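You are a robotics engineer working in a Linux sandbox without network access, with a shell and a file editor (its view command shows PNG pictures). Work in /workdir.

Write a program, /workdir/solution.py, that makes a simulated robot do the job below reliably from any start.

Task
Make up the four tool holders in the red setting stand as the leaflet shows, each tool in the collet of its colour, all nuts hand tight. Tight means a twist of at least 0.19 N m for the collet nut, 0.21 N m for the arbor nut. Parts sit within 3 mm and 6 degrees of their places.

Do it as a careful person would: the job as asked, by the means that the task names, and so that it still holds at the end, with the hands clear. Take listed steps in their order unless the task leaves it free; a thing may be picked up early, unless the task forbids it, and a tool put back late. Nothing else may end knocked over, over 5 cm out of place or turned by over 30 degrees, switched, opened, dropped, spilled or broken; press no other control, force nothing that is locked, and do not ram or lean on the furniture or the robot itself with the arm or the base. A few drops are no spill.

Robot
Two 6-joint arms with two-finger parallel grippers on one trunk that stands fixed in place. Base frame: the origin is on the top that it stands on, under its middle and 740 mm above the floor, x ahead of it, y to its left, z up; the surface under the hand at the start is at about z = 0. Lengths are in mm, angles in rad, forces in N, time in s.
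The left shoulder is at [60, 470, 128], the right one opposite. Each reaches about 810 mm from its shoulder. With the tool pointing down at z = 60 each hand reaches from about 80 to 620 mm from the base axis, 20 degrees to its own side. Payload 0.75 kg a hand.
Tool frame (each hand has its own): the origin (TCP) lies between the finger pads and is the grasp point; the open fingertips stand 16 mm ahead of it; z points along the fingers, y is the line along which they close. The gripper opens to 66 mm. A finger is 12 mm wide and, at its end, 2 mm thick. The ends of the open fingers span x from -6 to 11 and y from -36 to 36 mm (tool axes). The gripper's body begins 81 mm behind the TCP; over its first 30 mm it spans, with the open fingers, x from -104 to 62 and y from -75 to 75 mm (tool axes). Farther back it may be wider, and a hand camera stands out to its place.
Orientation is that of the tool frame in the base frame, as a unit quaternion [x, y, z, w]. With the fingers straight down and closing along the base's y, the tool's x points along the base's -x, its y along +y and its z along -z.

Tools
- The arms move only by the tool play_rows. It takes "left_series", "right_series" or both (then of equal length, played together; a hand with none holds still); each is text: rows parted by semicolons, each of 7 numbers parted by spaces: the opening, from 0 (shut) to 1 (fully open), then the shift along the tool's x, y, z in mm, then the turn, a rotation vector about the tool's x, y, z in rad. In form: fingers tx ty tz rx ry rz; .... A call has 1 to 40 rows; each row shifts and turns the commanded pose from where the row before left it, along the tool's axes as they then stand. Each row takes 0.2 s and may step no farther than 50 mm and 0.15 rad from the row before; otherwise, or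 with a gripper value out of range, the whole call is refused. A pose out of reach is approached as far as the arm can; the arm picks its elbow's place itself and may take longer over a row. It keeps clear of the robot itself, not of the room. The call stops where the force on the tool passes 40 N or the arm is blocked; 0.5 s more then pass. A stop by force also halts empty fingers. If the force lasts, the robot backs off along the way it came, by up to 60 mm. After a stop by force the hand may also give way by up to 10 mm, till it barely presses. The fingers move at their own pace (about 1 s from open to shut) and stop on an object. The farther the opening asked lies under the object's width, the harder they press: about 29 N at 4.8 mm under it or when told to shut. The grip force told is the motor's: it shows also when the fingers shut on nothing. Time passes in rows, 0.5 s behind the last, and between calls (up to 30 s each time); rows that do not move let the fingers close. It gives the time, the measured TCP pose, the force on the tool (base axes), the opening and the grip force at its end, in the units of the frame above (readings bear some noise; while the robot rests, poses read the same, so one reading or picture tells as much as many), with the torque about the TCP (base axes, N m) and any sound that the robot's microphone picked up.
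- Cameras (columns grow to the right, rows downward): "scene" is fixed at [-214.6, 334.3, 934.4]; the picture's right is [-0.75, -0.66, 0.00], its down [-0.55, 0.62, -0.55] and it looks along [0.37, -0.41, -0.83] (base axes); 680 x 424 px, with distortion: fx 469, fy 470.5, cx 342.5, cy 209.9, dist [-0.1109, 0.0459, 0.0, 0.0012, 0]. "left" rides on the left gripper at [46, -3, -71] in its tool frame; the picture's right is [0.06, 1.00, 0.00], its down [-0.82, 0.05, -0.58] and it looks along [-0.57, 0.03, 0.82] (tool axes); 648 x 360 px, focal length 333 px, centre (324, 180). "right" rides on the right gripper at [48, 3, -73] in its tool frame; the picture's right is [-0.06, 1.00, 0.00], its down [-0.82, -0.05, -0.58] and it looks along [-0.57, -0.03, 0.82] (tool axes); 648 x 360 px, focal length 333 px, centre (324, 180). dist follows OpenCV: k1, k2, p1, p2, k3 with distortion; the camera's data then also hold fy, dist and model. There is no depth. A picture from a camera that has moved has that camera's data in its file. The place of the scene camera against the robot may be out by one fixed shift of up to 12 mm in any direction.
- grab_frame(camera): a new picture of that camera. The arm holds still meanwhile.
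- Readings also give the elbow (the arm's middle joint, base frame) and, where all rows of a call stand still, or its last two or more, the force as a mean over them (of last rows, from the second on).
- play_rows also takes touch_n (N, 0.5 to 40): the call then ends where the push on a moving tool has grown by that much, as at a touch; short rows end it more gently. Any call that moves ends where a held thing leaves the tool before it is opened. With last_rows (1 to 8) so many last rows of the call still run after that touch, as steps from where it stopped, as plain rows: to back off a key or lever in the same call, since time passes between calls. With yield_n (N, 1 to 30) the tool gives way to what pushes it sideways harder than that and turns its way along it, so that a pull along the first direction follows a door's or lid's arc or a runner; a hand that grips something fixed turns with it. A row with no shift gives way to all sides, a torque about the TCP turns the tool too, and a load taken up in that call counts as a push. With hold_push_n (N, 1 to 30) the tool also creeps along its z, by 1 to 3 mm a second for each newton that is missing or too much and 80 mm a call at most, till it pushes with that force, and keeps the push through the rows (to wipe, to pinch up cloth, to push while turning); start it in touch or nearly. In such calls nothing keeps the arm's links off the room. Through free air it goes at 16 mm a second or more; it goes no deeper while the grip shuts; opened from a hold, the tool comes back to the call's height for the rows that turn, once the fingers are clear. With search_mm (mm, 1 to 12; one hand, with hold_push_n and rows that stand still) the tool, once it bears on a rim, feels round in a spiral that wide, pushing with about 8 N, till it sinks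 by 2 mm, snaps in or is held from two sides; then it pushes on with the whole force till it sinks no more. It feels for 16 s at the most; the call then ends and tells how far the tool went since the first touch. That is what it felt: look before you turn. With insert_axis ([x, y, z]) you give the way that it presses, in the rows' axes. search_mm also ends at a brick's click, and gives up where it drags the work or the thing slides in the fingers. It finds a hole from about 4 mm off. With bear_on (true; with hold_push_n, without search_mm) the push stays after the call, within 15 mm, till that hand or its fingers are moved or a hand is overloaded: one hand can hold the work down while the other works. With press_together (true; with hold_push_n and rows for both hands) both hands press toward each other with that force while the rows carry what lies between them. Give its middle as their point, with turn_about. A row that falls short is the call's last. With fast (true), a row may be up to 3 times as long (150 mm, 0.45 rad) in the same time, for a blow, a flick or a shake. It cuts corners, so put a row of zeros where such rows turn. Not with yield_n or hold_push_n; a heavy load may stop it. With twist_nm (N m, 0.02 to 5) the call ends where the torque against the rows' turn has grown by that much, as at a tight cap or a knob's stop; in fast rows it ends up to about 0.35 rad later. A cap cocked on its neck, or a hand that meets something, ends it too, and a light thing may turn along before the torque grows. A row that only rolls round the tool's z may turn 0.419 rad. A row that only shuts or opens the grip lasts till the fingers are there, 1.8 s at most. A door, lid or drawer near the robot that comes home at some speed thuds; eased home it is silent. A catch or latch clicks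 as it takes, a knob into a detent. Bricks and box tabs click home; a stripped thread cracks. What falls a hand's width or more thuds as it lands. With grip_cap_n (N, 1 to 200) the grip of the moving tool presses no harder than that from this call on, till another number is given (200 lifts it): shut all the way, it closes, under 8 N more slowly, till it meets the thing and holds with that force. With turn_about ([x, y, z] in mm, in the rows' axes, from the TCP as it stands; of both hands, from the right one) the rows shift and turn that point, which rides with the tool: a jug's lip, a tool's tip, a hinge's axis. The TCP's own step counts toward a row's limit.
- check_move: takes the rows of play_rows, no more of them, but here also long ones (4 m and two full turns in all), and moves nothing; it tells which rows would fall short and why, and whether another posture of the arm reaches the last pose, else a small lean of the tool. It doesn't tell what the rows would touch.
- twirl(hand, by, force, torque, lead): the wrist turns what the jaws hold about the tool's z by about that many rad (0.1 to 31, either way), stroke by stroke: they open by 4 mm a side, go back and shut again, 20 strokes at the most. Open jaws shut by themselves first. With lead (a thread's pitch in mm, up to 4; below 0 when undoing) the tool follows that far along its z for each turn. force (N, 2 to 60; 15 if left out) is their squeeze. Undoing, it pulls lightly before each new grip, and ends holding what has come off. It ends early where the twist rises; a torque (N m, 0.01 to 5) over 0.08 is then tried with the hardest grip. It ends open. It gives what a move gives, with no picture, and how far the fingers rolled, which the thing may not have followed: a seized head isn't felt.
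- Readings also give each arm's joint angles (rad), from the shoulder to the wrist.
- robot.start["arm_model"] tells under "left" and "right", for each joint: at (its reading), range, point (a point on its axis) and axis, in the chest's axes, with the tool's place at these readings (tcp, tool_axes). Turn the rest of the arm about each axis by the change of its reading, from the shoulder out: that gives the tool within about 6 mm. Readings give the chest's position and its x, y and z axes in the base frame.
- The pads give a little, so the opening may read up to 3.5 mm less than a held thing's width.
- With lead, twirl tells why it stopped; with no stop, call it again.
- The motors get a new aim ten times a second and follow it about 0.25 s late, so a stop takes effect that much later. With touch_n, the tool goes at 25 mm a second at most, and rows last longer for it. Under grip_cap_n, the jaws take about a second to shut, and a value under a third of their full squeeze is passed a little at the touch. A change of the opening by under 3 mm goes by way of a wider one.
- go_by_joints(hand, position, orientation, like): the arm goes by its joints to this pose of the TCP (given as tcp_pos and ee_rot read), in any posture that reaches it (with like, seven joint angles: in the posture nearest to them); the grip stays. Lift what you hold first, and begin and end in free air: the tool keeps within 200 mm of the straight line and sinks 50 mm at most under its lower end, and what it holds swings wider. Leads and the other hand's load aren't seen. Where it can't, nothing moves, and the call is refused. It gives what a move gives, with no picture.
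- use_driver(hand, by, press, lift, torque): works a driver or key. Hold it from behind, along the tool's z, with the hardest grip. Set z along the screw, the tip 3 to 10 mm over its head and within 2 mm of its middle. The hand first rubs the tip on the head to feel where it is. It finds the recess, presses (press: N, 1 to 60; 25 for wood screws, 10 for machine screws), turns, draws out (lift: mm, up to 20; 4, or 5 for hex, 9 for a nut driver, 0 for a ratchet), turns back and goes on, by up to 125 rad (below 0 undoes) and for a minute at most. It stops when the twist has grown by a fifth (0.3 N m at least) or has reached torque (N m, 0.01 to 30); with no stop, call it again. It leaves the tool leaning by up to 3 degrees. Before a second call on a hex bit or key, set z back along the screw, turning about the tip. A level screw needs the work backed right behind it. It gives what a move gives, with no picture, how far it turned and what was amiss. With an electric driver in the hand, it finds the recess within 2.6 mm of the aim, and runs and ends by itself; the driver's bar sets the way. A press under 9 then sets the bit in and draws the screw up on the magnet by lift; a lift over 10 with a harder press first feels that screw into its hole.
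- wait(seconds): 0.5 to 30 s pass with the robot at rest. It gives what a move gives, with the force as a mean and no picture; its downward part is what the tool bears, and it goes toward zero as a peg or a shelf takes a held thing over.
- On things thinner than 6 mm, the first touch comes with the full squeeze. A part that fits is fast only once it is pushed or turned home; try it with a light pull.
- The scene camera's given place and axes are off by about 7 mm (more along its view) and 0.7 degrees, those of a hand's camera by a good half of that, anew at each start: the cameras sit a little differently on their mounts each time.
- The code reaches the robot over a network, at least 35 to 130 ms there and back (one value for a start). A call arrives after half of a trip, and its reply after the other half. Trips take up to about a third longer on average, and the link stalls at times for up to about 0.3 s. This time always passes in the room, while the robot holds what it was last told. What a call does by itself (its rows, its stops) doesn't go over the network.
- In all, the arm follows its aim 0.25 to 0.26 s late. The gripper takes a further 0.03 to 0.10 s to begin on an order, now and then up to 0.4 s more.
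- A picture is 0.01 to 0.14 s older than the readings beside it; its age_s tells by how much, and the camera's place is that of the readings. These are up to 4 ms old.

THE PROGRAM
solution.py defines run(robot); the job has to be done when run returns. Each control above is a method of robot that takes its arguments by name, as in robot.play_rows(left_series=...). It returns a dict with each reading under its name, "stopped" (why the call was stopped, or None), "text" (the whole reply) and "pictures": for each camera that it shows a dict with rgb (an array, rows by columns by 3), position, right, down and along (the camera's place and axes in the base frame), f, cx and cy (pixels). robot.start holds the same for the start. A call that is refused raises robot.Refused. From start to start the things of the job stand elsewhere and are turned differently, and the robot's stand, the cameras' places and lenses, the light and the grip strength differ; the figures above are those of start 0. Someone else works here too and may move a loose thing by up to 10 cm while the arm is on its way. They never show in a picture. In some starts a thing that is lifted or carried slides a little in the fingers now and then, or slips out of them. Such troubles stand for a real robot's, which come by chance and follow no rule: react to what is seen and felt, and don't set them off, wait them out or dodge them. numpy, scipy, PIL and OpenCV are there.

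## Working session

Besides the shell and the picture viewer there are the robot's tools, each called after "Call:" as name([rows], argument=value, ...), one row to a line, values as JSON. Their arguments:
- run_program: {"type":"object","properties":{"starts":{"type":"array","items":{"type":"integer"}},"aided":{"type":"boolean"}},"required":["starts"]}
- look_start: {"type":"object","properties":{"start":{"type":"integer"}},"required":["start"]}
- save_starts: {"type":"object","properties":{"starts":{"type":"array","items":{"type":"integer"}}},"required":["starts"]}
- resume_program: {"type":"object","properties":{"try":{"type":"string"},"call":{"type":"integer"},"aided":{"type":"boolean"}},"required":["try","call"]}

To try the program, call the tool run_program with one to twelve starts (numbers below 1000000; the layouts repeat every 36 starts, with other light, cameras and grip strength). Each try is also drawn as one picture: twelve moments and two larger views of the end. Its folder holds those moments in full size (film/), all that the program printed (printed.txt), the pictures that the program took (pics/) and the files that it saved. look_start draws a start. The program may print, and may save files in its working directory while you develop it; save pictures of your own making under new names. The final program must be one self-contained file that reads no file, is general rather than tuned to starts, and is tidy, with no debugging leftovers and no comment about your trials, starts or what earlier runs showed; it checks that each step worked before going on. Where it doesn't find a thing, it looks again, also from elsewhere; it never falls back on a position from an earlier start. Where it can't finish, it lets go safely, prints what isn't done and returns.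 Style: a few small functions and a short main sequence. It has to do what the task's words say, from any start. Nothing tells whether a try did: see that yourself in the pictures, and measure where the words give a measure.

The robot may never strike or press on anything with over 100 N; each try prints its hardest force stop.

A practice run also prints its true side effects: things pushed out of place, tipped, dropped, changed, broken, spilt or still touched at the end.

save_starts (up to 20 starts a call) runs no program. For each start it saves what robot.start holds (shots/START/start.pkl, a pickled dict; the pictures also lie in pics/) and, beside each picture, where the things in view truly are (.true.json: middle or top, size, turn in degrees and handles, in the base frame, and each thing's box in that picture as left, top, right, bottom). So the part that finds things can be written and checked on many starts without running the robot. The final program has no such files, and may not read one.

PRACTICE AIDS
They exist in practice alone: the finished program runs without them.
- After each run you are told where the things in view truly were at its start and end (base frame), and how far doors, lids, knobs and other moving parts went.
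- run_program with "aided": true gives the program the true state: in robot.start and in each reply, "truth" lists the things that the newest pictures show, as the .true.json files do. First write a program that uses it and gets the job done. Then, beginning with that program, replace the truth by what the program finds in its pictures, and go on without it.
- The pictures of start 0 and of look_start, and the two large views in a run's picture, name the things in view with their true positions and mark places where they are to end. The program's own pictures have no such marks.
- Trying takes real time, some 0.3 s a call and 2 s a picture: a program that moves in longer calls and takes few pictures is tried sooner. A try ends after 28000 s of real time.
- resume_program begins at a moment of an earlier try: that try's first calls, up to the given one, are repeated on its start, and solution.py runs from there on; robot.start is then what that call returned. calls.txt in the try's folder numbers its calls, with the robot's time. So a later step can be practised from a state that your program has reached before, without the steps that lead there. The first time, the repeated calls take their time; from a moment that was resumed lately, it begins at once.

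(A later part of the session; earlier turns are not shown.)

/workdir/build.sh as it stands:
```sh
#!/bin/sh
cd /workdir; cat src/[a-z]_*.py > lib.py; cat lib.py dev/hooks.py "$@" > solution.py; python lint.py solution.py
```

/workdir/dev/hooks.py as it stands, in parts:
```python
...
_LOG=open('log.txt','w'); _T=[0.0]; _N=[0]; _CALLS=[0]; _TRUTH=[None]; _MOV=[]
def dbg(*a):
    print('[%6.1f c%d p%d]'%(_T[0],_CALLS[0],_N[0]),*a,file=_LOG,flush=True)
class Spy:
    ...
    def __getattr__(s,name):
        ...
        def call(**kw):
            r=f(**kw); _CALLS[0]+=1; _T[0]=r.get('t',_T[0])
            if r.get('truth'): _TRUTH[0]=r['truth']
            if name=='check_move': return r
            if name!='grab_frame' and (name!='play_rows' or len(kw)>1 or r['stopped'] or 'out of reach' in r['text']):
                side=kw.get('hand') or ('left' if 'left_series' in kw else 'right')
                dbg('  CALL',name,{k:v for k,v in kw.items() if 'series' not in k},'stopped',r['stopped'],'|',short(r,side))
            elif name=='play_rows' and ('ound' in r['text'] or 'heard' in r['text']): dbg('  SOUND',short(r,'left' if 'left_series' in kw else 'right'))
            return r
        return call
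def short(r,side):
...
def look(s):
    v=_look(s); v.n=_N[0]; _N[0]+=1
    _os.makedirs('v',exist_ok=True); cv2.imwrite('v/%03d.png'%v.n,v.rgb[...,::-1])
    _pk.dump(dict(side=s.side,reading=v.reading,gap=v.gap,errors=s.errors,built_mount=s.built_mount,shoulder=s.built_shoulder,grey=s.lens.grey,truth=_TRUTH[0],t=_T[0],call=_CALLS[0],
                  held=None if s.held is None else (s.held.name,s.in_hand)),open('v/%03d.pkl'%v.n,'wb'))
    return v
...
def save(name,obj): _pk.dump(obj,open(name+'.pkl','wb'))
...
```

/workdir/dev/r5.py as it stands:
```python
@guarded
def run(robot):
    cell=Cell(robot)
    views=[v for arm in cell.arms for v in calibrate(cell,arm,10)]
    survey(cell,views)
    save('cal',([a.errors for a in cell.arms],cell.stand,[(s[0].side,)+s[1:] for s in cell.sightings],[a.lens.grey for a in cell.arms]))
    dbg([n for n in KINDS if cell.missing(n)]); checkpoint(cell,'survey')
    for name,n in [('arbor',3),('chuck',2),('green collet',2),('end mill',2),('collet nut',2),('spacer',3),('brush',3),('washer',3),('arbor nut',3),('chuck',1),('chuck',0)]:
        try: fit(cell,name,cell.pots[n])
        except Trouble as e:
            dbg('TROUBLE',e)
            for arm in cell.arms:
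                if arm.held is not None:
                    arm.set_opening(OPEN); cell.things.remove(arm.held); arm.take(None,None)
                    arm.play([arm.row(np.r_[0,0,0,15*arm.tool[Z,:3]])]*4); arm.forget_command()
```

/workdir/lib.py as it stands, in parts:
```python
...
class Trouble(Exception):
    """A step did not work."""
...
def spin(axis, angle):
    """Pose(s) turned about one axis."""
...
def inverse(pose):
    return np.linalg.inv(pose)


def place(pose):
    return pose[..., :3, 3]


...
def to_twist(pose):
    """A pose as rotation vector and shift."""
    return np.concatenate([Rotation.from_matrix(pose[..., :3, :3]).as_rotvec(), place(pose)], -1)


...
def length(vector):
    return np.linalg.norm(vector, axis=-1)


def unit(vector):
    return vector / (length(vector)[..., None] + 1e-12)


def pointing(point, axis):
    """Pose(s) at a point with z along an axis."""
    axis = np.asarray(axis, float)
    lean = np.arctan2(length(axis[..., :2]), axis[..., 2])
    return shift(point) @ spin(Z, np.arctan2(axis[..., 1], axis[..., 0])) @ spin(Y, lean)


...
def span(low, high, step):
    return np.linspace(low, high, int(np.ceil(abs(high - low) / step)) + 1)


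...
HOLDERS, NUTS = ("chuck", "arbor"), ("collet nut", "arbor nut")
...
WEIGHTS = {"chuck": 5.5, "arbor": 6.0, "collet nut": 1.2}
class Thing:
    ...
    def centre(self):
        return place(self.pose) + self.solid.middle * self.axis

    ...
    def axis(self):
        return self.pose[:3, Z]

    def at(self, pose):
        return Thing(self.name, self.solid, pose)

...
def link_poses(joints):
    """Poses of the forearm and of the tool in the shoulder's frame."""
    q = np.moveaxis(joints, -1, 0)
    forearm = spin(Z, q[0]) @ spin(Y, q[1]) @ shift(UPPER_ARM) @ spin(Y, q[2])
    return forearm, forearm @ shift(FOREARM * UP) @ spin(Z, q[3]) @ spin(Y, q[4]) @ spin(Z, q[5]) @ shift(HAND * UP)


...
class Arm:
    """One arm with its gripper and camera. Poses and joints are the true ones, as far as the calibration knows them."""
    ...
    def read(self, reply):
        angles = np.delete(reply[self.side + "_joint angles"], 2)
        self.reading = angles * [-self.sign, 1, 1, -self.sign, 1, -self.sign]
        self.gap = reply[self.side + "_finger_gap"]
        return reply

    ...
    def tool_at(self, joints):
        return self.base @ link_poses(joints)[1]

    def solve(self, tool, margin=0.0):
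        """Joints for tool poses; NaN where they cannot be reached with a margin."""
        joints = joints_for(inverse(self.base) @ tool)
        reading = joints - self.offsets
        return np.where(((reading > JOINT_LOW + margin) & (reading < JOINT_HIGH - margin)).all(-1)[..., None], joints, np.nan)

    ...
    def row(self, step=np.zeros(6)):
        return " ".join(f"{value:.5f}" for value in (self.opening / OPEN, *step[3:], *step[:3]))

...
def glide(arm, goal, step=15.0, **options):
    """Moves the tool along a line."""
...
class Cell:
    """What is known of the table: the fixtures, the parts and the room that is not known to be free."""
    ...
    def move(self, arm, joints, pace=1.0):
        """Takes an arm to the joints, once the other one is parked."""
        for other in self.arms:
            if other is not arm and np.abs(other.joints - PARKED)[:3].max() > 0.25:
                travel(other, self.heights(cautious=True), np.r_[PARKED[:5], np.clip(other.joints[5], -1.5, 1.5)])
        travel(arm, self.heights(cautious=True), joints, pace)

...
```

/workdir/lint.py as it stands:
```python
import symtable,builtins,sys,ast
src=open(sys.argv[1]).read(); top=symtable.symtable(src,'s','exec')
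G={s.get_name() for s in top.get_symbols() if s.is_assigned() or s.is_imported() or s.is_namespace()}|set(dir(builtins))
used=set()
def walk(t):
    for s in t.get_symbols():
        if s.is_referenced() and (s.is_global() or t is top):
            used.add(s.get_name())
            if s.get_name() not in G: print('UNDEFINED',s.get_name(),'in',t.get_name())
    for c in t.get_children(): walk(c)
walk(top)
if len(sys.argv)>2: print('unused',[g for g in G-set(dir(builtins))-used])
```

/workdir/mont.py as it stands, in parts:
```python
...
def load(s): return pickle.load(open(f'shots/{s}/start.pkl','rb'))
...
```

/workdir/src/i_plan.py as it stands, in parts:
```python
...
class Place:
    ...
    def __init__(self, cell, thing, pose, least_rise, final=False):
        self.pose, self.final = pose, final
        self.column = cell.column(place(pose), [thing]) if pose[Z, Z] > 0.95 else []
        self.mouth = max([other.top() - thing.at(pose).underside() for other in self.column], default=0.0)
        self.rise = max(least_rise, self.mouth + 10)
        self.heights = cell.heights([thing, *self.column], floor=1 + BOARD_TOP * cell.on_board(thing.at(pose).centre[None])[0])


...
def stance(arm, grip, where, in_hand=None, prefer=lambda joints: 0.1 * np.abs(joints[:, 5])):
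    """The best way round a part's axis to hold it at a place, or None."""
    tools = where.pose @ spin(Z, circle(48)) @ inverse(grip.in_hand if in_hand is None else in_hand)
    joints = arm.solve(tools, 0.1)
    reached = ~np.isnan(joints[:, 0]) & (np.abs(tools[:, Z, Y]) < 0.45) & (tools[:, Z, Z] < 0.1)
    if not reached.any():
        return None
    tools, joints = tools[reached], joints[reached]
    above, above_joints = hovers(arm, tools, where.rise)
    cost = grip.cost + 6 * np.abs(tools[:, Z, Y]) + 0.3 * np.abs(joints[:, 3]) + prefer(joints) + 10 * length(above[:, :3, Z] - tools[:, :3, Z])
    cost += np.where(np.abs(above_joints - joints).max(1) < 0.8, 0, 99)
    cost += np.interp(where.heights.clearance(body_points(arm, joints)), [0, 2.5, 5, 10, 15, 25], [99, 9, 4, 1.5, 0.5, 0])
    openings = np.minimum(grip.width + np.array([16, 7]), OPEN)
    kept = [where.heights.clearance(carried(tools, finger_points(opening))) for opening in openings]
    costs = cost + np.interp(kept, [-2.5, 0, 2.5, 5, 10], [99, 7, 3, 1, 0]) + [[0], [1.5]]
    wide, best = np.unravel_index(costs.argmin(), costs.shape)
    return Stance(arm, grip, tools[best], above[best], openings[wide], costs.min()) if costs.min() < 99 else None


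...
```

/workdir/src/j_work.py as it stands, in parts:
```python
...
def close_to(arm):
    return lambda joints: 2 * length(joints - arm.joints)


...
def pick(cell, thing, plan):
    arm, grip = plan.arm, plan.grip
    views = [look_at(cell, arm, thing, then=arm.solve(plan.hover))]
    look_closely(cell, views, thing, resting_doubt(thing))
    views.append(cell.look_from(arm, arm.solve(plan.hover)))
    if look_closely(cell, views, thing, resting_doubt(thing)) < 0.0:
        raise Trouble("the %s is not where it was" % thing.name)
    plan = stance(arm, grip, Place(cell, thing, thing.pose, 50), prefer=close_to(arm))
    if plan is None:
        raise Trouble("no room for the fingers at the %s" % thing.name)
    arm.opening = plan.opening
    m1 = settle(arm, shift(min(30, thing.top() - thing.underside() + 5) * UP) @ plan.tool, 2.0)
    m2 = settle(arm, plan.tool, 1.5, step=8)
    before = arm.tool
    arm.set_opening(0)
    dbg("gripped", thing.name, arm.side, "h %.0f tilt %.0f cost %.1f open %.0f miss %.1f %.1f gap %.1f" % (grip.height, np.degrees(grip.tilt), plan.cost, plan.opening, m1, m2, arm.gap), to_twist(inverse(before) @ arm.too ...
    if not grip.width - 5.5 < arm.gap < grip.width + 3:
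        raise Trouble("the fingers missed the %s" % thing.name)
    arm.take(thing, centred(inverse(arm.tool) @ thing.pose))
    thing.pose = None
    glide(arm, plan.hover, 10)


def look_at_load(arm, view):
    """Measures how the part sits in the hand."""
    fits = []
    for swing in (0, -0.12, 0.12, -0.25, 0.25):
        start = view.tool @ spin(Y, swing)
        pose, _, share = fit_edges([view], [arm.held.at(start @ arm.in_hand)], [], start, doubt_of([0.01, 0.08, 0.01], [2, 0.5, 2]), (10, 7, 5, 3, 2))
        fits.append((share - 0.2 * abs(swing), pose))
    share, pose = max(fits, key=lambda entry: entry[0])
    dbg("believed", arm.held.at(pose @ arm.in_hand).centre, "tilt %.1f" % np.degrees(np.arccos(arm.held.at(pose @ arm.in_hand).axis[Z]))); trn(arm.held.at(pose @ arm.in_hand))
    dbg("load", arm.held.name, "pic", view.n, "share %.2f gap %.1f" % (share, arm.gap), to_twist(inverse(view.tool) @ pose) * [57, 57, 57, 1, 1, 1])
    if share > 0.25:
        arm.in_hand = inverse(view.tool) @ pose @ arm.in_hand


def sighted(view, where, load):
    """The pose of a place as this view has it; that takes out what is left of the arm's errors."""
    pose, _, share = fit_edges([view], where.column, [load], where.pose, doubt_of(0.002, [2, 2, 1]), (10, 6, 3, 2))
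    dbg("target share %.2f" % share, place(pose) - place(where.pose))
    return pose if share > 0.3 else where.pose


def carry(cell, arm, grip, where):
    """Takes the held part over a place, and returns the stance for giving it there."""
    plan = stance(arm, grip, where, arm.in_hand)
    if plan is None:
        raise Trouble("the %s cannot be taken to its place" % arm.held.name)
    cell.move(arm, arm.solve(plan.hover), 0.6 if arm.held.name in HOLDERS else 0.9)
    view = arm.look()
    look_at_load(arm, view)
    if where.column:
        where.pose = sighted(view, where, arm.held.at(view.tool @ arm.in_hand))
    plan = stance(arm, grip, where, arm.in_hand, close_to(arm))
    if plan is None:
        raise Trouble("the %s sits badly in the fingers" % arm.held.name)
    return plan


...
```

View /workdir/tmp/a.png

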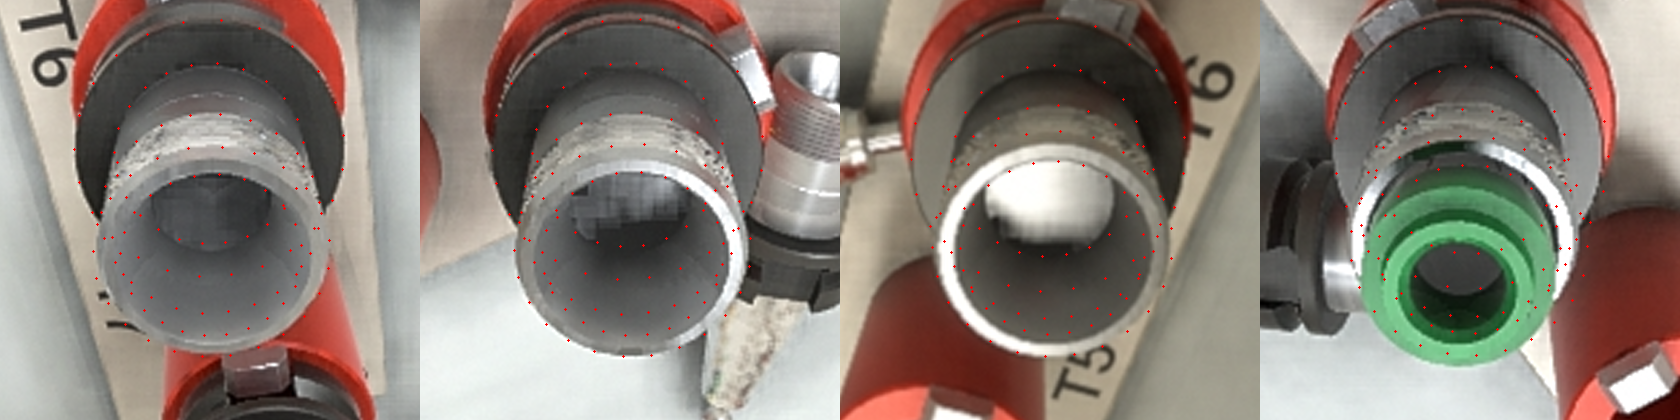

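```bash
cd /workdir && python - <<'E'
def sub(f,a,b,n=1):
    s=open(f).read(); assert a in s,(f,a); open(f,'w').write(s.replace(a,b,n))
sub('src/j_work.py','for swing in (0, -0.12, 0.12, -0.25, 0.25):','for swing in span(-0.6, 0.6, 0.1) if arm.held.name in HOLDERS else (0, -0.15, 0.15):')
sub('src/j_work.py','share - 0.2 * abs(swing)','share - 0.05 * abs(swing)')
sub('src/j_work.py','''    cell.move(arm, arm.solve(plan.hover), 0.6 if arm.held.name in HOLDERS else 0.9)
    view = arm.look()
    look_at_load(arm, view)
    if where.column:
        where.pose = sighted(view, where, arm.held.at(view.tool @ arm.in_hand))
    plan = stance(arm, grip, where, arm.in_hand, close_to(arm))
    if plan is None:
        raise Trouble("the %s sits badly in the fingers" % arm.held.name)
    return plan
''','''    for _ in range(3):
        cell.move(arm, arm.solve(plan.hover), 0.6 if arm.held.name in HOLDERS else 0.9)
        dbg("hover miss", place(arm.tool) - place(plan.hover))
        view, before = arm.look(), arm.in_hand
        look_at_load(arm, view)
        plan = stance(arm, grip, where, arm.in_hand, close_to(arm))
        if plan is None:
            raise Trouble("the %s sits badly in the fingers" % arm.held.name)
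        if before[:3, Z] @ arm.in_hand[:3, Z] > 0.998:
            break
    if where.column:
        where.pose = sighted(view, where, arm.held.at(view.tool @ arm.in_hand))
    return stance(arm, grip, where, arm.in_hand, close_to(arm)) or plan
''')
sub('src/j_work.py','''    glide(arm, plan.hover, 10)
''','''    glide(arm, plan.hover, 10)
    look_at_load(arm, arm.look())
''')
sub('src/i_plan.py','''        self.pose, self.final = pose, final
''','''        self.pose, self.final, self.weight = pose, final, WEIGHTS.get(thing.name, 0.5)
''')
sub('src/i_plan.py','''    cost += np.where(np.abs(above_joints''','''    cost += where.weight * np.maximum(length((place(tools) - place(arm.base))[:, :2]) - 540, 0) / 90
    cost += np.where(np.abs(above_joints''')
sub('dev/hooks.py',"            if name=='check_move': return r\n","""            if name=='check_move': return r
            for arm in _ARMS:
                if arm.held is not None and name!='grab_frame' and _TRUTH[0]:
                    q=np.delete(r[arm.side+'_joint angles'],2)*[-arm.sign,1,1,-arm.sign,1,-arm.sign]; b=arm.held.at(arm.tool_at(q+arm.offsets)@arm.in_hand)
                    T=[t for t in _TRUTH[0] if b.name.split()[-1] in t['name']]; t=min(T,key=lambda t:length(t['centre']-b.centre)) if T else None
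                    print('[%6.1f c%d]'%(_T[0],_CALLS[0]),name,b.name,b.centre.round(1),'%.1f'%np.degrees(np.arccos(b.axis[2])),'true',t and (t['centre'],t['tilt']),'gap',r[arm.side+'_finger_gap'],'F',r[arm.side+'_wrist_force'],file=_HL,flush=True)
""")
sub('dev/hooks.py',"def dbg(*a):","_HL=open('held.txt','w'); _ARMS=[]\n_init=Arm.__init__\ndef init(s,*a): _init(s,*a); _ARMS.append(s)\nArm.__init__=init\ndef dbg(*a):")
sub('dev/r5.py',"    cell=Cell(robot)\n","""    cell=Cell(robot)
    if _os.getcwd().endswith('start5'): return probe(robot,cell)
""")
open('dev/r5.py','a').write('''
def probe(robot,cell):
    import re
    rng=np.random.default_rng(0); out=[]
    for arm in cell.arms:
        cell.move(arm,np.r_[0,-0.3,1.3,0,1.5,0])
        n=60000
        b=place(arm.base); r=rng.uniform(60,330,n); a=rng.uniform(-2,2,n)
        p=np.c_[b[0]+r*np.cos(a),b[1]+r*np.sin(a),rng.uniform(15,200,n)]
        p[::4]=rng.uniform([-30,-200,15],[200,200,300],(n//4,3))
        T=pointing(p,unit(np.c_[rng.normal(0,0.6,(n,2)),-np.ones(n)]))@spin(Z,rng.uniform(-3.14,3.14,n))
        Q=arm.solve(T); Q=Q[np.isfinite(Q[:,0])][:450]
        for q in Q:
            path=np.linspace(arm.command,q,31)[1:]; P=link_poses(np.vstack([arm.command,path]))[1]
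            rows=[arm.row(s) for s in to_twist(inverse(P[:-1])@P[1:])]
            try: t=robot.check_move(**{arm.side+'_series':';'.join(rows)})['text']
            except robot.Refused as e: t='REF'+str(e)
            out.append((arm.side,path,t))
    save('probe',out)
''')
E
./build.sh dev/r5.py
```

```text
UNDEFINED self in top
UNDEFINED self in top
UNDEFINED points in top
```

Call:
run_program(starts=[5,8,0], aided=true)

```text
start 5: the program ran to its end; ended at 66 s after 903 calls; force stops 0; side effects: none; picture: runs/020_start5/film.png
truly, at the start (base frame, mm): collet chuck middle [349.0, 171.0, 22.0], turned 24.0 degrees; yellow collet middle [333.0, -395.0, 17.0], turned -1.0 degrees; drill middle [403.0, -317.0, 56.0], turned -90.0 degrees; collet chuck middle [325.0, 308.0, 22.0], turned 170.0 degrees; blue collet middle [467.0, -250.0, 17.0], turned -124.0 degrees; reamer middle [403.0, -173.0, 58.0], turned -90.0 degrees; collet chuck middle [405.0, 357.0, 23.0], turned -81.0 degrees; green collet middle [366.0, 31.0, 17.0], turned 7.0 degrees; end mill middle [403.0, -245.0, 50.0], turned -90.0 degrees; brush arbor middle [391.0, 437.0, 22.0], turned -90.0 degrees; spacer sleeve middle [200.0, -145.0, 32.0], turned -90.0 degrees; deburring brush middle [200.0, -215.0, 31.0], turned -90.0 degrees; brush washer middle [200.0, -288.0, 29.0], turned -90.0 degrees; collet nut middle [254.0, -149.0, 35.0], turned 86.0 degrees; collet nut middle [283.0, -245.0, 35.0], turned -90.0 degrees; collet nut middle [283.0, -317.0, 35.0], turned -90.0 degrees
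truly, at the end (base frame, mm): collet chuck middle [349.0, 171.0, 22.0], turned 24.0 degrees; yellow collet middle [333.0, -395.0, 17.0], turned -1.0 degrees; drill middle [403.0, -317.0, 56.0], turned -90.0 degrees; collet chuck middle [325.0, 308.0, 22.0], turned 170.0 degrees; collet chuck middle [405.0, 357.0, 23.0], turned -81.0 degrees; green collet middle [366.0, 31.0, 17.0], turned 7.0 degrees; brush arbor middle [391.0, 437.0, 22.0], turned -90.0 degrees; spacer sleeve middle [200.0, -145.0, 32.0], turned -90.0 degrees; deburring brush middle [200.0, -215.0, 31.0], turned -90.0 degrees; brush washer middle [200.0, -288.0, 29.0], turned -90.0 degrees; collet nut middle [254.0, -149.0, 35.0], turned 86.0 degrees; collet nut middle [283.0, -317.0, 35.0], turned -90.0 degrees; holder carrier middle [290.0, 443.0, 40.0], turned -93.0 degrees

start 8: the program ran to its end; ended at 894 s after 363 calls; force stops 0; side effects: none; picture: runs/020_start8/film.png
truly, at the start (base frame, mm): collet chuck middle [420.0, 26.0, 22.0], turned -172.0 degrees; yellow collet middle [529.0, -499.0, 17.0], turned 9.0 degrees; drill middle [443.0, -453.0, 56.0], turned -86.0 degrees; collet chuck middle [223.0, 13.0, 24.0], turned 8.0 degrees; blue collet middle [455.0, -562.0, 17.0], turned -23.0 degrees; reamer middle [434.0, -309.0, 58.0], turned -86.0 degrees; collet chuck middle [372.0, -58.0, 22.0], turned 28.0 degrees; green collet middle [179.0, -74.0, 17.0], turned -4.0 degrees; end mill middle [439.0, -381.0, 50.0], turned -86.0 degrees; brush arbor middle [233.0, 379.0, 22.0], turned -95.0 degrees; deburring brush middle [234.0, -365.0, 31.0], turned -86.0 degrees; brush washer middle [239.0, -438.0, 29.0], turned -86.0 degrees; collet nut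 middle [314.0, -317.0, 35.0], turned -86.0 degrees; collet nut middle [342.0, -378.0, 35.0], turned 29.0 degrees; collet nut middle [332.0, -485.0, 35.0], turned 10.0 degrees; arbor nut middle [243.0, -496.0, 31.0], turned -86.0 degrees
truly, at the end (base frame, mm): collet chuck middle [295.0, 58.0, 77.0], turned 89.0 degrees; yellow collet middle [529.0, -499.0, 17.0], turned 9.0 degrees; drill middle [443.0, -453.0, 56.0], turned -86.0 degrees; collet chuck middle [295.0, -112.0, 77.0], turned -91.0 degrees; blue collet middle [455.0, -562.0, 17.0], turned -23.0 degrees; collet chuck middle [295.0, -27.0, 77.0], turned 89.0 degrees; green collet middle [295.0, -111.0, 135.0], turned -61.0 degrees; end mill middle [295.0, -112.0, 160.0], turned -57.0 degrees; deburring brush middle [157.0, -261.0, 7.0], turned 29.0 degrees; collet nut middle [314.0, -317.0, 35.0], turned -86.0 degrees; collet nut middle [342.0, -378.0, 35.0], turned 29.0 degrees; collet nut middle [295.0, -112.0, 142.0], turned 19.0 degrees; holder carrier middle [242.0, 267.0, 40.0], turned -82.0 degrees; tool leaflet middle [599.0, -80.0, 133.0], turned -88.0 degrees; collet board middle [331.0, -388.0, 12.0], turned -86.0 degrees

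start 0: the program ran to its end; ended at 678 s after 311 calls; force stops 0; side effects: none; picture: runs/020_start0/film.png
truly, at the start (base frame, mm): collet chuck middle [167.0, 158.0, 22.0], turned -90.0 degrees; yellow collet middle [491.0, -497.0, 17.0], turned -177.0 degrees; drill middle [415.0, -369.0, 56.0], turned -88.0 degrees; collet chuck middle [185.0, 236.0, 22.0], turned 129.0 degrees; blue collet middle [502.0, -370.0, 17.0], turned 143.0 degrees; reamer middle [410.0, -225.0, 58.0], turned -88.0 degrees; collet chuck middle [376.0, -5.0, 20.0], turned 145.0 degrees; green collet middle [438.0, -116.0, 17.0], turned -142.0 degrees; end mill middle [412.0, -297.0, 50.0], turned -88.0 degrees; brush arbor middle [373.0, 217.0, 23.0], turned -111.0 degrees; spacer sleeve middle [206.0, -205.0, 32.0], turned -88.0 degrees; deburring brush middle [208.0, -275.0, 31.0], turned -88.0 degrees; brush washer middle [211.0, -348.0, 29.0], turned -88.0 degrees; collet nut middle [356.0, -210.0, 35.0], turned 162.0 degrees; collet nut middle [293.0, -302.0, 35.0], turned -88.0 degrees; collet nut middle [307.0, -393.0, 35.0], turned -164.0 degrees
truly, at the end (base frame, mm): collet chuck middle [225.0, 32.0, 24.0], turned -15.0 degrees; yellow collet middle [491.0, -497.0, 17.0], turned -177.0 degrees; drill middle [415.0, -369.0, 56.0], turned -88.0 degrees; collet chuck middle [295.0, 72.0, 77.0], turned -90.0 degrees; blue collet middle [502.0, -370.0, 17.0], turned 143.0 degrees; reamer middle [410.0, -225.0, 58.0], turned -88.0 degrees; collet chuck middle [160.0, -31.0, 23.0], turned -48.0 degrees; end mill middle [295.0, -13.0, 54.0], turned -60.0 degrees; brush arbor middle [373.0, 217.0, 23.0], turned -111.0 degrees; spacer sleeve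 middle [295.0, -97.0, 78.0], turned -90.0 degrees; deburring brush middle [294.0, -76.0, 94.0], turned -88.0 degrees; brush washer middle [211.0, -348.0, 29.0], turned -88.0 degrees; collet nut middle [356.0, -210.0, 35.0], turned 162.0 degrees; collet nut middle [305.0, 34.0, 33.0], turned -151.0 degrees; collet nut middle [307.0, -393.0, 35.0], turned -164.0 degrees; arbor nut middle [210.0, -106.0, 16.0], turned 62.0 degrees
```

```bash
cd /workdir && cat > lg.sh <<'E'
#!/bin/sh
# lg.sh RUN START [grep-pattern]
sed -n '/CHECKPOINT/,$p' runs/$1_start$2/log.txt | sed 's/ (the readings are from after the stop)//; s/; the commanded pose is now the measured one//; s/  */ /g; s/\[ /[/g; s/ c[0-9]* p[0-9]*\]/]/' | grep -E "${3:-.}" | cut -c1-${4:-330}
E
chmod +x lg.sh; ./lg.sh 020 8 | awk '/PLAN end mill/{f=1} /PLAN chuck/{if(f)exit} f' | grep -v 'believed\|hover miss'
```

```text
[293.7] PLAN end mill cost 0.0 from [446.37 -381.18 49.37] to [300.96 -113.38 119. ] [0. 0. 1.] cpu 0.1
[296.5] look end mill pic [48] match 0.56 [-1.31 -0.91 -0.19] at [445.07 -382.19 7.68] [-0. 0. 1.]
[298.3] look end mill pic [48, 49] match 0.57 [-0.44 0.11 -0.13] at [444.6 -382.05 7.55] [0. 0. 1.]
[302.0] gripped end mill right h 68 tilt 0 cost 0.4 open 28 miss 0.5 0.9 gap 10.8 [-0.26 0.71 1.19]
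[303.8] TRUE end mill [439.0, -383.0, 100.0] yaw -87.0 tilt 1 [58.0, 142.0]
[303.8] load end mill pic 50 share 0.61 gap 10.8 [0.02 -1.69 -0. -0.68 -0.03 0.23]
[309.5] TRUE end mill [289.0, -112.0, 207.0] yaw -49.0 tilt 0 [166.0, 249.0]
[309.5] load end mill pic 51 share 0.59 gap 10.8 [0.08 0.21 0. -0.14 -0.05 0.17]
[309.5] target share 0.37 [0.18 -0.57 -0.01]
[312.0] over miss 0.3 [0.23 -0.06 36.79]
[331.8] CALL play_rows {'hold_push_n': 6, 'search_mm': 4, 'insert_axis': [-0.027710614108773512, -0.0017682091580137544, 0.9996144233163542]} stopped None | the right tool went since the first touch: [1.1, 2.4, -3.6] F[-0.8, -2.3, 7.1] T[-0.08, 0.02, 0.06] gap 10.8
[331.8] put at [2.06 3.32 -5.99]
[336.8] look end mill pic [52] match 0.55 [0.75 -0.23 0.12] at [301.75 -114.31 119.11] [0. 0. 1.]
[336.8] TRUE end mill [295.0, -113.0, 160.0] yaw -52.0 tilt 0 [118.0, 201.0]
[336.8] PLAN collet nut cost 0.0 from [337.7 -484.02 34.98] to [300.96 -113.38 130. ] [0. 0. 1.] cpu 0.1
[339.8] look collet nut pic [53] match 0.44 [0.49 -1.2 -0.93] at [338.18 -485.22 23.05] [0. 0. 1.]
[340.9] look collet nut pic [53, 54] match 0.49 [0.7 -0.02 -0.28] at [338.85 -485.23 22.77] [0. -0. 1.]
[345.8] gripped collet nut right h 19 tilt 0 cost 0.5 open 58 miss 2.0 0.9 gap 41.6 [0.01 -0.25 -0. ]
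[347.6] TRUE collet nut [334.0, -485.0, 87.0] yaw 11.0 tilt 0 [76.0, 98.0]
[347.6] load collet nut pic 55 share 0.46 gap 41.5 [-0. -3.2 -0. 0.03 -0.05 -1.24]
[351.3] TRUE collet nut [290.0, -115.0, 220.0] yaw 64.0 tilt 3 [208.0, 233.0]
[351.3] load collet nut pic 56 share 0.51 gap 41.5 [-0.02 0.95 -0. 0.17 -0.03 -0.83]
[351.3] target share 0.27 [0.41 -0.83 0.05]
[355.5] over miss 1.7 [0.59 -0.98 74.68]
[378.3] CALL play_rows {'hold_push_n': 6, 'search_mm': 4, 'insert_axis': [-0.037457348317942354, 0.0003871104539752333, 0.9992981523061499]} stopped None | the right tool went since the first touch: [0.3, 0.1, -0.7] F[0.6, -4.0, 9.5] T[0.04, 0.09, 0.0] gap 40.9
[378.3] put at [0.48 0.03 7.39]
[451.4] CALL twirl {'hand': 'right', 'by': 25, 'force': 15, 'torque': 0.3, 'lead': 1.5} stopped None | fingers rolled: 12.043 strokes: 5 F[-0.7, 0.3, -0.4] T[0.04, 0.02, 0.04] gap 65.9
[451.4] nut at [301.44 -111.05 133.62]
[451.4] TRUE collet nut [295.0, -112.0, 145.0] yaw 97.0 tilt 0 [134.0, 156.0]
[515.1] CALL twirl {'hand': 'right', 'by': 25, 'force': 15, 'torque': 0.3, 'lead': 1.5} stopped None | fingers rolled: 12.566 strokes: 5 F[1.2, 2.0, 0.5] T[-0.04, 0.0, 0.01] gap 65.5
[515.1] nut at [300.49 -116.41 130.51]
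[515.1] TRUE collet nut [295.0, -112.0, 142.0] yaw 100.0 tilt 0 [131.0, 153.0]
[593.4] CALL twirl {'hand': 'right', 'by': 25, 'force': 15, 'torque': 0.3, 'lead': 1.5} stopped the twist at the wrist rose to the torque asked for | fingers rolled: 2.81 strokes: 5 F[-0.4, 0.2, 0.1] T[-0.02, 0.04, -0.02] gap 66.1
[593.4] nut at [302.56 -112.83 122.37]
[593.4] TRUE collet nut [295.0, -112.0, 142.0] yaw 19.0 tilt 0 [131.0, 153.0]
[600.3] look collet nut pic [61] match 0.30 [0.1 0.2 2.3] at [301.08 -113.27 132.31] [-0. 0.01 1. ]
[600.3] TRUE collet nut [295.0, -112.0, 142.0] yaw 19.0 tilt 0 [131.0, 153.0]
[600.3] PLAN spacer cost 0.0 from [235.92 -295.94 32.11] to [301.36 -198.38 118. ] [0. 0. 1.] cpu 0.1
[602.2] look spacer pic [62] match 0.43 [-0.63 -0.7 -0.03] at [235.28 -296.66 24.08] [0. 0. 1.]
[603.3] look spacer pic [62, 63] match 0.45 [-0.03 0.01 -0.05] at [235.24 -296.67 24.02] [0. 0. 1.]
[608.6] gripped spacer right h 19 tilt 0 cost 0.5 open 46 miss 1.5 0.6 gap 28.4 [-0.58 -0.08 -0.43]
[610.2] TRUE spacer sleeve [231.0, -294.0, 82.0] yaw -86.0 tilt 0 [74.0, 91.0]
[610.2] load spacer pic 64 share 0.57 gap 28.4 [0.04 -0.89 -0. -1.1 -0.07 0.78]
[612.2] TRUE spacer sleeve [296.0, -200.0, 155.0] yaw -94.0 tilt 1 [147.0, 163.0]
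[612.2] load spacer pic 65 share 0.47 gap 28.4 [0.07 -0.59 -0. 0.02 -0.08 0.16]
[612.2] target share 0.42 [-0.33 -0.81 0.2 ]
[617.0] over miss 2.3 [0.12 -2.04 -31.03]
[635.5] CALL play_rows {'hold_push_n': 6, 'search_mm': 4, 'insert_axis': [-0.0313172217083017, -0.0018131777463111182, 0.9995078509000986]} stopped None | the right tool went since the first touch: [1.4, 0.4, 0.0] F[-4.1, -3.9, 10.1] T[-0.08, -0.12, 0.0] gap 28.5
[635.5] put at [1.61 0.43 -39.07]
[640.9] look spacer pic [66] match 0.00 [-0.07 -0.1 -2.33] at [300.96 -199.28 115.86] [-0. -0. 1.]
[640.9] TRUE spacer sleeve [296.0, -198.0, 78.0] yaw -89.0 tilt 9 [67.0, 89.0]
[640.9] PLAN brush cost 0.0 from [241.15 -365.37 30.81] to [301.36 -198.38 134. ] [0. 0. 1.] cpu 0.0
[642.8] look brush pic [67] match 0.50 [-0.99 -0.68 -0.22] at [240.16 -366.04 23.59] [-0. -0. 1.]
[644.0] look brush pic [67, 68] match 0.52 [-0.06 0.14 -0.01] at [240.09 -365.91 23.58] [0. -0. 1.]
[648.0] gripped brush right h 19 tilt 0 cost 0.6 open 66 miss 1.0 1.1 gap 54.8 [-0.45 0. 0.84]
[649.8] TRUE deburring brush [235.0, -363.0, 84.0] yaw -86.0 tilt 0 [77.0, 91.0]
[649.8] load brush pic 69 share 0.60 gap 54.8 [-0.05 -3.55 -0. -0.5 -0.02 -0.66]
[652.3] TRUE deburring brush [296.0, -197.0, 165.0] yaw -71.0 tilt 4 [155.0, 174.0]
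[652.3] load brush pic 70 share 0.59 gap 54.8 [-0. -0.15 -0. 0.09 0. -0.08]
[652.3] target share 0.29 [-0.22 -0.45 -0. ]
[655.8] over miss 0.8 [-0.5 0.43 4.44]
[674.6] CALL play_rows {'hold_push_n': 6, 'search_mm': 4, 'insert_axis': [-0.06264247681920511, 0.0008351573457138111, 0.9980356820325428]} stopped None | the right tool went since the first touch: [-11.0, -2.9, -2.1] F[1.1, -3.6, 7.7] T[0.12, -0.04, 0.11] gap 53.6
[674.6] put at [-7.29 -1.84 -45.3 ]
[679.7] look brush pic [71] match 0.00 [-0.07 0.03 -0.19] at [301.29 -198.35 133.81] [-0. 0. 1.]
[679.7] TRUE deburring brush [157.0, -261.0, 7.0] yaw 29.0 tilt 0 [0.0, 14.0]
[679.7] PLAN washer cost 0.1 from [244.78 -438.48 28.22] to [301.36 -198.38 148. ] [0. 0. 1.] cpu 0.1
[682.3] look washer pic [72] match 0.69 [0.04 -0.38 -0.6 ] at [244.81 -438.87 23.12] [0. 0. 1.]
[683.6] look washer pic [72, 73] match 0.67 [0.9 0.38 -1.21] at [245.71 -438.49 21.91] [0. 0. 1.]
[687.6] gripped washer right h 18 tilt 0 cost 0.6 open 52 miss 0.7 1.1 gap 34.5 [0.15 0.1 0.38]
[689.4] TRUE brush washer [237.0, -437.0, 80.0] yaw -86.0 tilt 0 [75.0, 84.0]
[689.4] load washer pic 74 share 0.48 gap 34.3 [-0.02 -5.14 0. 0.96 0.1 -0.61]
[692.3] TRUE brush washer [293.0, -200.0, 178.0] yaw -86.0 tilt 5 [171.0, 185.0]
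[692.3] load washer pic 75 share 0.46 gap 34.3 [0.07 6.48 -0.01 -0.55 -0.1 -2.91]
[693.4] TRUE brush washer [295.0, -198.0, 174.0] yaw -86.0 tilt 1 [169.0, 179.0]
[693.4] load washer pic 76 share 0.44 gap 34.3 [0.02 0.02 0. 0.13 0.01 -0.28]
[693.4] target share 0.09 [0.51 0.52 0.01]
[697.8] over miss 1.2 [-0.71 -0.98 3.75]
[719.1] CALL play_rows {'hold_push_n': 6, 'search_mm': 4, 'insert_axis': [0.02301912167936346, -0.001244446804620341, 0.9997342503832004]} stopped None | the right tool went since the first touch: [-1.9, 0.8, -2.9] F[4.8, 6.2, 7.1] T[-0.05, 0.0, 0.15] gap 33.9
[719.1] put at [-2.62 -0.39 -57.02]
[724.2] look washer pic [77] match 0.01 [0. 0.07 1.41] at [301.36 -198.31 149.41] [0. -0. 1.]
[724.2] TRUE brush washer [287.0, -198.0, 92.0] yaw -78.0 tilt 8 [84.0, 100.0]
[724.2] PLAN arbor nut cost 0.0 from [249.17 -496.58 30.87] to [301.36 -198.38 157. ] [0. 0. 1.] cpu 0.1
[727.1] look arbor nut pic [78] match 0.56 [0.08 -1. -0.09] at [249.25 -497.58 23.78] [0. 0. 1.]
[728.6] look arbor nut pic [78, 79] match 0.57 [-0.05 0.04 -0.02] at [249.2 -497.55 23.76] [-0. 0. 1.]
[733.3] gripped arbor nut right h 19 tilt 0 cost 0.6 open 46 miss 0.7 0.5 gap 30.3 [0.77 -0.23 0.7 ]
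[735.1] TRUE arbor nut [244.0, -497.0, 83.0] yaw -86.0 tilt 0 [76.0, 90.0]
[735.1] load arbor nut pic 80 share 0.52 gap 30.3 [0. -2.34 -0. -0.57 -0.01 1.08]
[738.4] TRUE collet nut [295.0, -112.0, 142.0] yaw 19.0 tilt 0 [131.0, 153.0]
[738.4] load arbor nut pic 81 share 0.52 gap 30.3 [0.01 -0.51 0. -0.05 -0.03 0.37]
[738.4] target share 0.08 [0.42 0.53 0. ]
[739.5] over miss 0.6 [-0.02 0.52 3.78]
[755.1] CALL play_rows {'hold_push_n': 6, 'search_mm': 4, 'insert_axis': [-0.053263897185053796, -0.00023776678930905127, 0.9985804427904714]} stopped None | the right tool went since the first touch: [-1.7, 8.0, -1.9] F[-4.6, -1.3, 5.0] T[-0.05, 0.1, -0.06] gap 30.2
[755.1] put at [-3.45 8.22 -65.02]
[768.1] CALL twirl {'hand': 'right', 'by': 25, 'force': 15, 'torque': 0.3, 'lead': 1.5} stopped the twist at the wrist rose to the torque asked for | fingers rolled: 0.314 strokes: 2 F[-1.8, -0.5, 0.4] T[0.12, -0.08, -0.03] gap 47.2
[768.1] nut at [294.89 -188.15 93.06]
[768.1] TRUE collet nut [295.0, -112.0, 142.0] yaw 19.0 tilt 1 [131.0, 154.0]
[774.0] look arbor nut pic [84] match 0.00 [0. 0. 0.] at [301.36 -198.38 157. ] [0. 0. 1.]
[774.0] TRUE collet nut [295.0, -112.0, 142.0] yaw 19.0 tilt 0 [131.0, 153.0]
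```

```bash
cd /workdir && ./lg.sh 020 0 'PLAN (arb|chu)|TROUBLE|gripped (arb|chu)|load (arb|chu)|keyed|stopped s' 200 | head -30; head -12 runs/020_start8/held.txt
```

```text
[147.0] PLAN arbor cost 11.9 from [369.11 215.11 21.8 ] to [292.32 -99.28 99. ] [0. 0. 1.] cpu 0.2
[173.7] TROUBLE no room for the fingers at the arbor
[173.7] PLAN chuck cost 4.3 from [163.82 156.88 23.33] to [292.01 -14.28 99. ] [0. 0. 1.] cpu 2.6
[194.1] gripped chuck left h 10 tilt 50 cost 2.1 open 61 miss 1.8 1.5 gap 43.8 [-0.47 0.17 1.46]
[195.8] load chuck pic 34 share 0.31 gap 43.8 [0.15 2.61 -0.13 0.47 0.53 0.27]
[203.9] load chuck pic 35 share 0.52 gap 43.8 [0.08 5.06 -0.13 1.63 -0.12 -0.28]
[205.3] load chuck pic 36 share 0.48 gap 43.8 [0.09 2.22 -0.16 0.74 -0.12 -0.76]
[210.4] CALL play_rows {} stopped stopped in row 7 (left hand): the arm was blocked | F[1.1, -3.9, -2.2] T[0.08, -0.14, -0.02] gap 41.7
[210.4] TROUBLE the left hand was stopped
[445.4] TROUBLE no room for the fingers at the washer
[445.4] PLAN arbor nut cost 0.0 from [211.47 -409.14 30.82] to [292.32 -99.28 157. ] [0. 0. 1.] cpu 0.0
[451.5] gripped arbor nut right h 19 tilt 0 cost 0.6 open 46 miss 1.3 1.1 gap 30.3 [0.32 0.48 0.8 ]
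[453.3] load arbor nut pic 68 share 0.43 gap 30.3 [-0.01 5.04 0. -1.6 0.03 0.58]
[456.0] load arbor nut pic 69 share 0.52 gap 30.3 [-0. 1.56 -0. -0.14 0.04 0.48]
[556.4] TROUBLE the right arm cannot reach
[556.4] PLAN chuck cost 13.6 from [181.85 233.79 22.9 ] to [291.7 70.72 99. ] [0. 0. 1.] cpu 2.1
[573.1] gripped chuck left h 10 tilt -60 cost 10.0 open 52 miss 1.4 0.8 gap 44.8 [0.1 0.48 1.07]
[574.9] load chuck pic 74 share 0.47 gap 44.8 [0.05 -0.96 0.05 -1.3 -0.11 1.07]
[582.2] load chuck pic 75 share 0.54 gap 44.8 [-0. -0.04 0.02 -0.48 0.06 0.91]
[604.0] CALL play_rows {'twist_nm': 0.25, 'hold_push_n': 4} stopped stopped in row 14 (left hand): the torque grew by the amount asked | F[0.1, -1.3, 0.1] T[-0.01, 0.01, 0.07] gap 31.2
[604.0] keyed z -1.3609771624346934 turn -1.166
[608.6] PLAN chuck cost 29.7 from [373.98 -8.34 21.61] to [115.05 -74.95 22. ] [-0.71 -0.71 0. ] cpu 1.1
[629.9] gripped chuck right h 10 tilt 135 cost 16.7 open 52 miss 1.0 1.1 gap 44.1 [0.16 0.25 0.16]
[631.6] load chuck pic 80 share 0.48 gap 44.1 [-0.3 0.09 -0.3 -1.09 -0.53 -0.39]
[644.6] load chuck pic 81 share 0.44 gap 44.1 [0.07 -0.8 0.08 -0.29 -0.26 -0.05]
[653.4] PLAN chuck cost 9.0 from [122.35 -70.91 21.47] to [291.38 155.72 99. ] [0. 0. 1.] cpu 0.3
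[673.0] gripped chuck left h 10 tilt 90 cost 5.6 open 61 miss 5.0 1.2 gap 42.6 [0.13 0.53 0.67]
[674.8] load chuck pic 85 share 0.56 gap 42.6 [-0.02 -0.7 0.13 0.69 -0.25 0.4 ]
[674.8] TROUBLE no free way for the left arm
[ 227.8 c97] play_rows chuck [231.   13.2  68.8] 96.3 true ([224.0, 14.0, 70.0], 95) gap 42.4 F [0.6, 0.0, -7.2]
[ 236.9 c100] play_rows chuck [ 176.3 -206.4  411.9] 31.8 true ([170.0, -206.0, 412.0], 32) gap 42.4 F [-3.2, -1.2, -6.9]
[ 239.9 c101] play_rows chuck [ 302.2 -119.3  164.5] 1.0 true ([296.0, -119.0, 165.0], 1) gap 42.4 F [1.7, -1.0, -3.5]
[ 241.1 c103] play_rows chuck [ 301.5 -112.4  150.7] 0.0 true ([295.0, -112.0, 151.0], 0) gap 42.4 F [-5.4, -3.2, -4.8]
[ 243.3 c104] play_rows chuck [ 299.3 -114.1   89.6] 0.2 true ([293.0, -113.0, 90.0], 0) gap 42.4 F [1.2, 1.4, -2.8]
[ 244.1 c105] play_rows chuck [ 300.4 -113.1   90.6] 0.2 true ([294.0, -113.0, 91.0], 1) gap 42.4 F [-3.2, -2.5, -3.7]
[ 244.9 c106] play_rows chuck [ 300.7 -112.7   92.1] 0.1 true ([294.0, -112.0, 93.0], 0) gap 42.4 F [-1.0, -1.7, -6.1]
[ 245.9 c107] play_rows chuck [ 301.8 -110.9   95.6] 0.8 true ([294.0, -113.0, 85.0], 0) gap 61.2 F [1.6, 2.0, -1.9]
[ 280.4 c130] play_rows green collet [187.4 -76.1  67.6] 0.2 true ([181.0, -75.0, 67.0], 1) gap 23.9 F [-0.6, -0.3, -2.5]
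[ 283.3 c133] play_rows green collet [ 301.7 -115.9  168.4] 0.2 true ([295.0, -115.0, 168.0], 1) gap 23.9 F [0.7, 1.6, -1.2]
[ 284.3 c135] play_rows green collet [ 301.9 -115.6  160.2] 0.0 true ([296.0, -114.0, 160.0], 1) gap 23.9 F [0.1, 0.5, 0.9]
[ 285.1 c136] play_rows green collet [ 299.5 -113.9  159.9] 0.5 true ([294.0, -113.0, 160.0], 1) gap 23.9 F [-1.9, -3.3, -2.5]
```

```bash
cd /workdir; sed -n 1,9p runs/020_start0/held.txt | cut -c1-150; ./lg.sh 020 0 . 200 | sed -n 3,4p;  ./lg.sh 020 0 . 200 | awk '/\[19[0-9]\.|\[20[0-9]\./' | grep -v load; echo; ./lg.sh 020 8 . 200 | sed -n 2,7p;  ./lg.sh 020 8 'keyed|TROUB|load chuck|gripped chuck' 150
```

```text
[ 195.8 c78] play_rows chuck [161.3 158.3  71.3] 91.6 true ([164.0, 159.0, 72.0], 92) gap 43.8 F [0.4, -0.5, -6.9]
[ 203.9 c81] play_rows chuck [290.7 -14.8 167.1] 1.3 true ([294.0, -15.0, 168.0], 5) gap 43.8 F [-1.1, 9.0, -5.0]
[ 205.3 c84] play_rows chuck [292.3 -13.7 155.1] 0.3 true ([298.0, -13.0, 157.0], 8) gap 43.8 F [-0.5, 3.1, -3.4]
[ 206.3 c86] play_rows chuck [292.4 -15.2 151.9] 0.3 true ([299.0, -13.0, 155.0], 11) gap 43.8 F [0.2, -1.6, -2.3]
[ 208.7 c87] play_rows chuck [248.6 -34.8  97.9] 1.1 true ([257.0, -32.0, 105.0], 68) gap 41.7 F [-12.8, -7.0, 2.3]
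[ 210.4 c88] play_rows chuck [247.9 -34.7  95.7] 0.7 true ([256.0, -32.0, 103.0], 72) gap 41.7 F [1.1, -3.9, -2.2]
[ 212.0 c89] play_rows chuck [247.9 -34.4  95.2] 0.5 true ([231.0, 26.0, 29.0], 99) gap 66.0 F [0.7, 2.4, -0.6]
[ 232.2 c103] play_rows green collet [ 435.7 -118.8   61.6] 0.5 true ([438.0, -116.0, 61.0], 0) gap 23.8 F [0.4, 0.2, -2.7]
[ 234.2 c106] play_rows green collet [289.2 -13.8 166.5] 0.3 true ([291.0, -11.0, 167.0], 1) gap 23.8 F [0.0, 0.4, -2.4]
[171.0] look arbor pic [30] match 0.53 [0.03 -0.44 -2.01] at [362.64 217.27 19.94] [0.93 -0.37 -0.02]
[173.7] look arbor pic [30, 31] match 0.42 [-0.11 0.09 0.57] at [362.54 217.37 20.62] [0.93 -0.37 -0.04]
[190.0] look chuck pic [32, 33] match 0.59 [0.13 -0.08 -0.1 ] at [163.22 150.1 20.33] [0. -1. -0.]
[194.1] gripped chuck left h 10 tilt 50 cost 2.1 open 61 miss 1.8 1.5 gap 43.8 [-0.47 0.17 1.46]
[195.8] believed [161.73 158.66 72.22] tilt 94.2
[195.8] TRUE collet chuck [164.0, 159.0, 72.0] yaw 145.0 tilt 92 [48.0, 96.0]
[203.9] hover miss [-1.37 -0.17 10.06]
[203.9] believed [288.4 -16.4 166.35] tilt 5.6
[203.9] TRUE collet chuck [294.0, -15.0, 168.0] yaw 28.0 tilt 5 [103.0, 234.0]
[205.3] hover miss [0.38 0.58 -1.89]
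[205.3] believed [290.84 -14.81 155.12] tilt 2.6
[205.3] TRUE collet chuck [298.0, -13.0, 157.0] yaw 29.0 tilt 8 [91.0, 223.0]
[205.3] target share 0.00 [0. 0. 0.]
[206.3] over miss 1.6 [0.41 -0.89 59.93]
[369.9] PLAN spacer cost 0.0 from [202.85 -206.9 31.52] to [292.32 -99.28 118. ] [0. 0. 1.] cpu 0.1
[373.9] look spacer pic [54] match 0.48 [1.54 0.39 -0.26] at [204.38 -206.52 23.26] [0. 0. 1.]
[375.1] look spacer pic [54, 55] match 0.53 [0.03 0.21 -0.43] at [204.4 -206.33 22.83] [0. 0. 1.]
[380.4] believed [206.01 -206.9 79.93] tilt 3.3
[380.4] TRUE spacer sleeve [208.0, -205.0, 82.0] yaw -88.0 tilt 0 [74.0, 90.0]
[406.6] PLAN brush cost 0.0 from [205.72 -276.73 30.51] to [292.32 -99.28 134. ] [0. 0. 1.] cpu 0.1
[408.4] look brush pic [59] match 0.53 [-0.34 -1.63 -0.44] at [205.39 -278.36 23.07] [-0. -0. 1.]
[409.5] look brush pic [59, 60] match 0.47 [0.63 0.78 -0.62] at [206.02 -277.58 22.45] [-0. 0. 1.]
[415.1] believed [209.32 -276.1 81.1 ] tilt 4.2
[442.0] PLAN washer cost 0.0 from [208.96 -349.95 27.55] to [292.32 -99.28 148. ] [0. 0. 1.] cpu 0.1
[444.2] look washer pic [64] match 0.67 [0.01 -1.14 -0.81] at [208.97 -351.09 22.24] [0. 0. 1.]
[445.4] look washer pic [64, 65] match 0.69 [0.58 1.11 -1.22] at [209.54 -349.99 21.01] [0. 0. 1.]
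[446.9] look arbor nut pic [66] match 0.58 [-1.83 -0.8 -0.44] at [209.63 -409.93 23.38] [0. -0. 1.]

[167.3] PLAN arbor cost 9.5 from [235.69 377.3 22.79] to [300.56 -28.38 99. ] [0. 0. 1.] cpu 1.0
[197.3] look arbor pic [35] match 0.63 [-0.87 0.32 -0.66] at [234.31 370.63 22.2 ] [0.07 1. -0.01]
[201.5] look arbor pic [35, 36] match 0.50 [1.08 0.23 -0. ] at [235.44 370.86 22.03] [0.07 1. 0.01]
[205.7] CALL play_rows {} stopped None | left hand out of reach, approached as far as the arm can: row 4 (row 4: the arm would meet the robot's body; short by 7.0 mm and 0.0 rad) F[0.3, -0.9, 1.6] T[0
[206.5] CALL play_rows {} stopped None | left hand out of reach, approached as far as the arm can: row 1 (row 1: the arm would meet the robot's body; short by 6.0 mm and 0.017 rad) F[-0.6, 1.2, 1.2] T
[207.3] CALL play_rows {} stopped None | left hand out of reach, approached as far as the arm can: row 1 (row 1: the arm would meet the robot's body; short by 7.0 mm and 0.0 rad) F[0.0, 1.0, 1.4] T[0.
[208.8] TROUBLE the left hand was stopped
[226.0] gripped chuck right h 10 tilt -70 cost 3.0 open 61 miss 1.7 1.4 gap 42.6 [1.67 -0.27 1.72]
[227.8] load chuck pic 39 share 0.47 gap 42.4 [0.07 2.06 0.15 -0.97 0.06 -2.22]
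[239.9] load chuck pic 40 share 0.57 gap 42.4 [0.04 -0.02 0.1 -0.06 -0.01 0.14]
[261.3] keyed z -4.20156640483188 turn -2.0629999999999997
[792.1] gripped chuck right h 10 tilt 90 cost 5.0 open 61 miss 1.4 1.2 gap 41.9 [0.8 0.08 0.54]
[793.9] load chuck pic 87 share 0.59 gap 41.9 [-0. 0.74 0.27 1.08 -0.02 -2.58]
[808.8] load chuck pic 88 share 0.61 gap 41.9 [-0. 0.39 -0.01 0.3 -0.02 -0.19]
[831.3] keyed z -5.618554435691493 turn -1.9889999999999999
[851.7] gripped chuck left h 10 tilt -80 cost 5.3 open 61 miss 0.3 1.2 gap 42.5 [1.4 0.41 2.66]
[853.5] load chuck pic 93 share 0.51 gap 42.5 [0.05 0.01 0.07 0.26 0.42 0.87]
[866.3] load chuck pic 94 share 0.62 gap 42.5 [0.02 -0.03 0.12 0.1 -0.03 -0.14]
[888.8] keyed z -6.017722869135611 turn 2.412
```

```bash
cd /workdir && cat > t33.py <<'E'
import pickle,re,collections
from lib import *
D=pickle.load(open('runs/020_start5/probe.pkl','rb'))
C=collections.Counter(re.sub(r'[-\d.]+','N',t)[:110] for _,_,t in D)
for k,v in C.most_common(6): print(v,k)
print([t for _,_,t in D if 'body' in t][0][:600])
E
python t33.py
```

```text
753 every row is in reach
27 right hand would fall short: row N (row N: the arm would meet the robot's body; short by N mm and N rad; no cl
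21 right hand would fall short: row N, N (row N: the arm would meet the robot's body; short by N mm and N rad; no
19 left hand would fall short: row N, N, N (row N: the arm would meet the robot's body; short by N mm and N rad; 
15 left hand would fall short: row N, N (row N: the arm would meet the robot's body; short by N mm and N rad; no 
14 right hand would fall short: row N, N, N, N, N (row N: the arm would meet the robot's body; short by N mm and 
left hand would fall short: row 27, 28, 29, 30 (row 27: the arm would meet the robot's body; short by 9.0 mm and 0.052 rad; no clear posture reaches the last pose from here; it does with the tool turned by [0.419, 0.017, -0.314] rad about the base axes)
```

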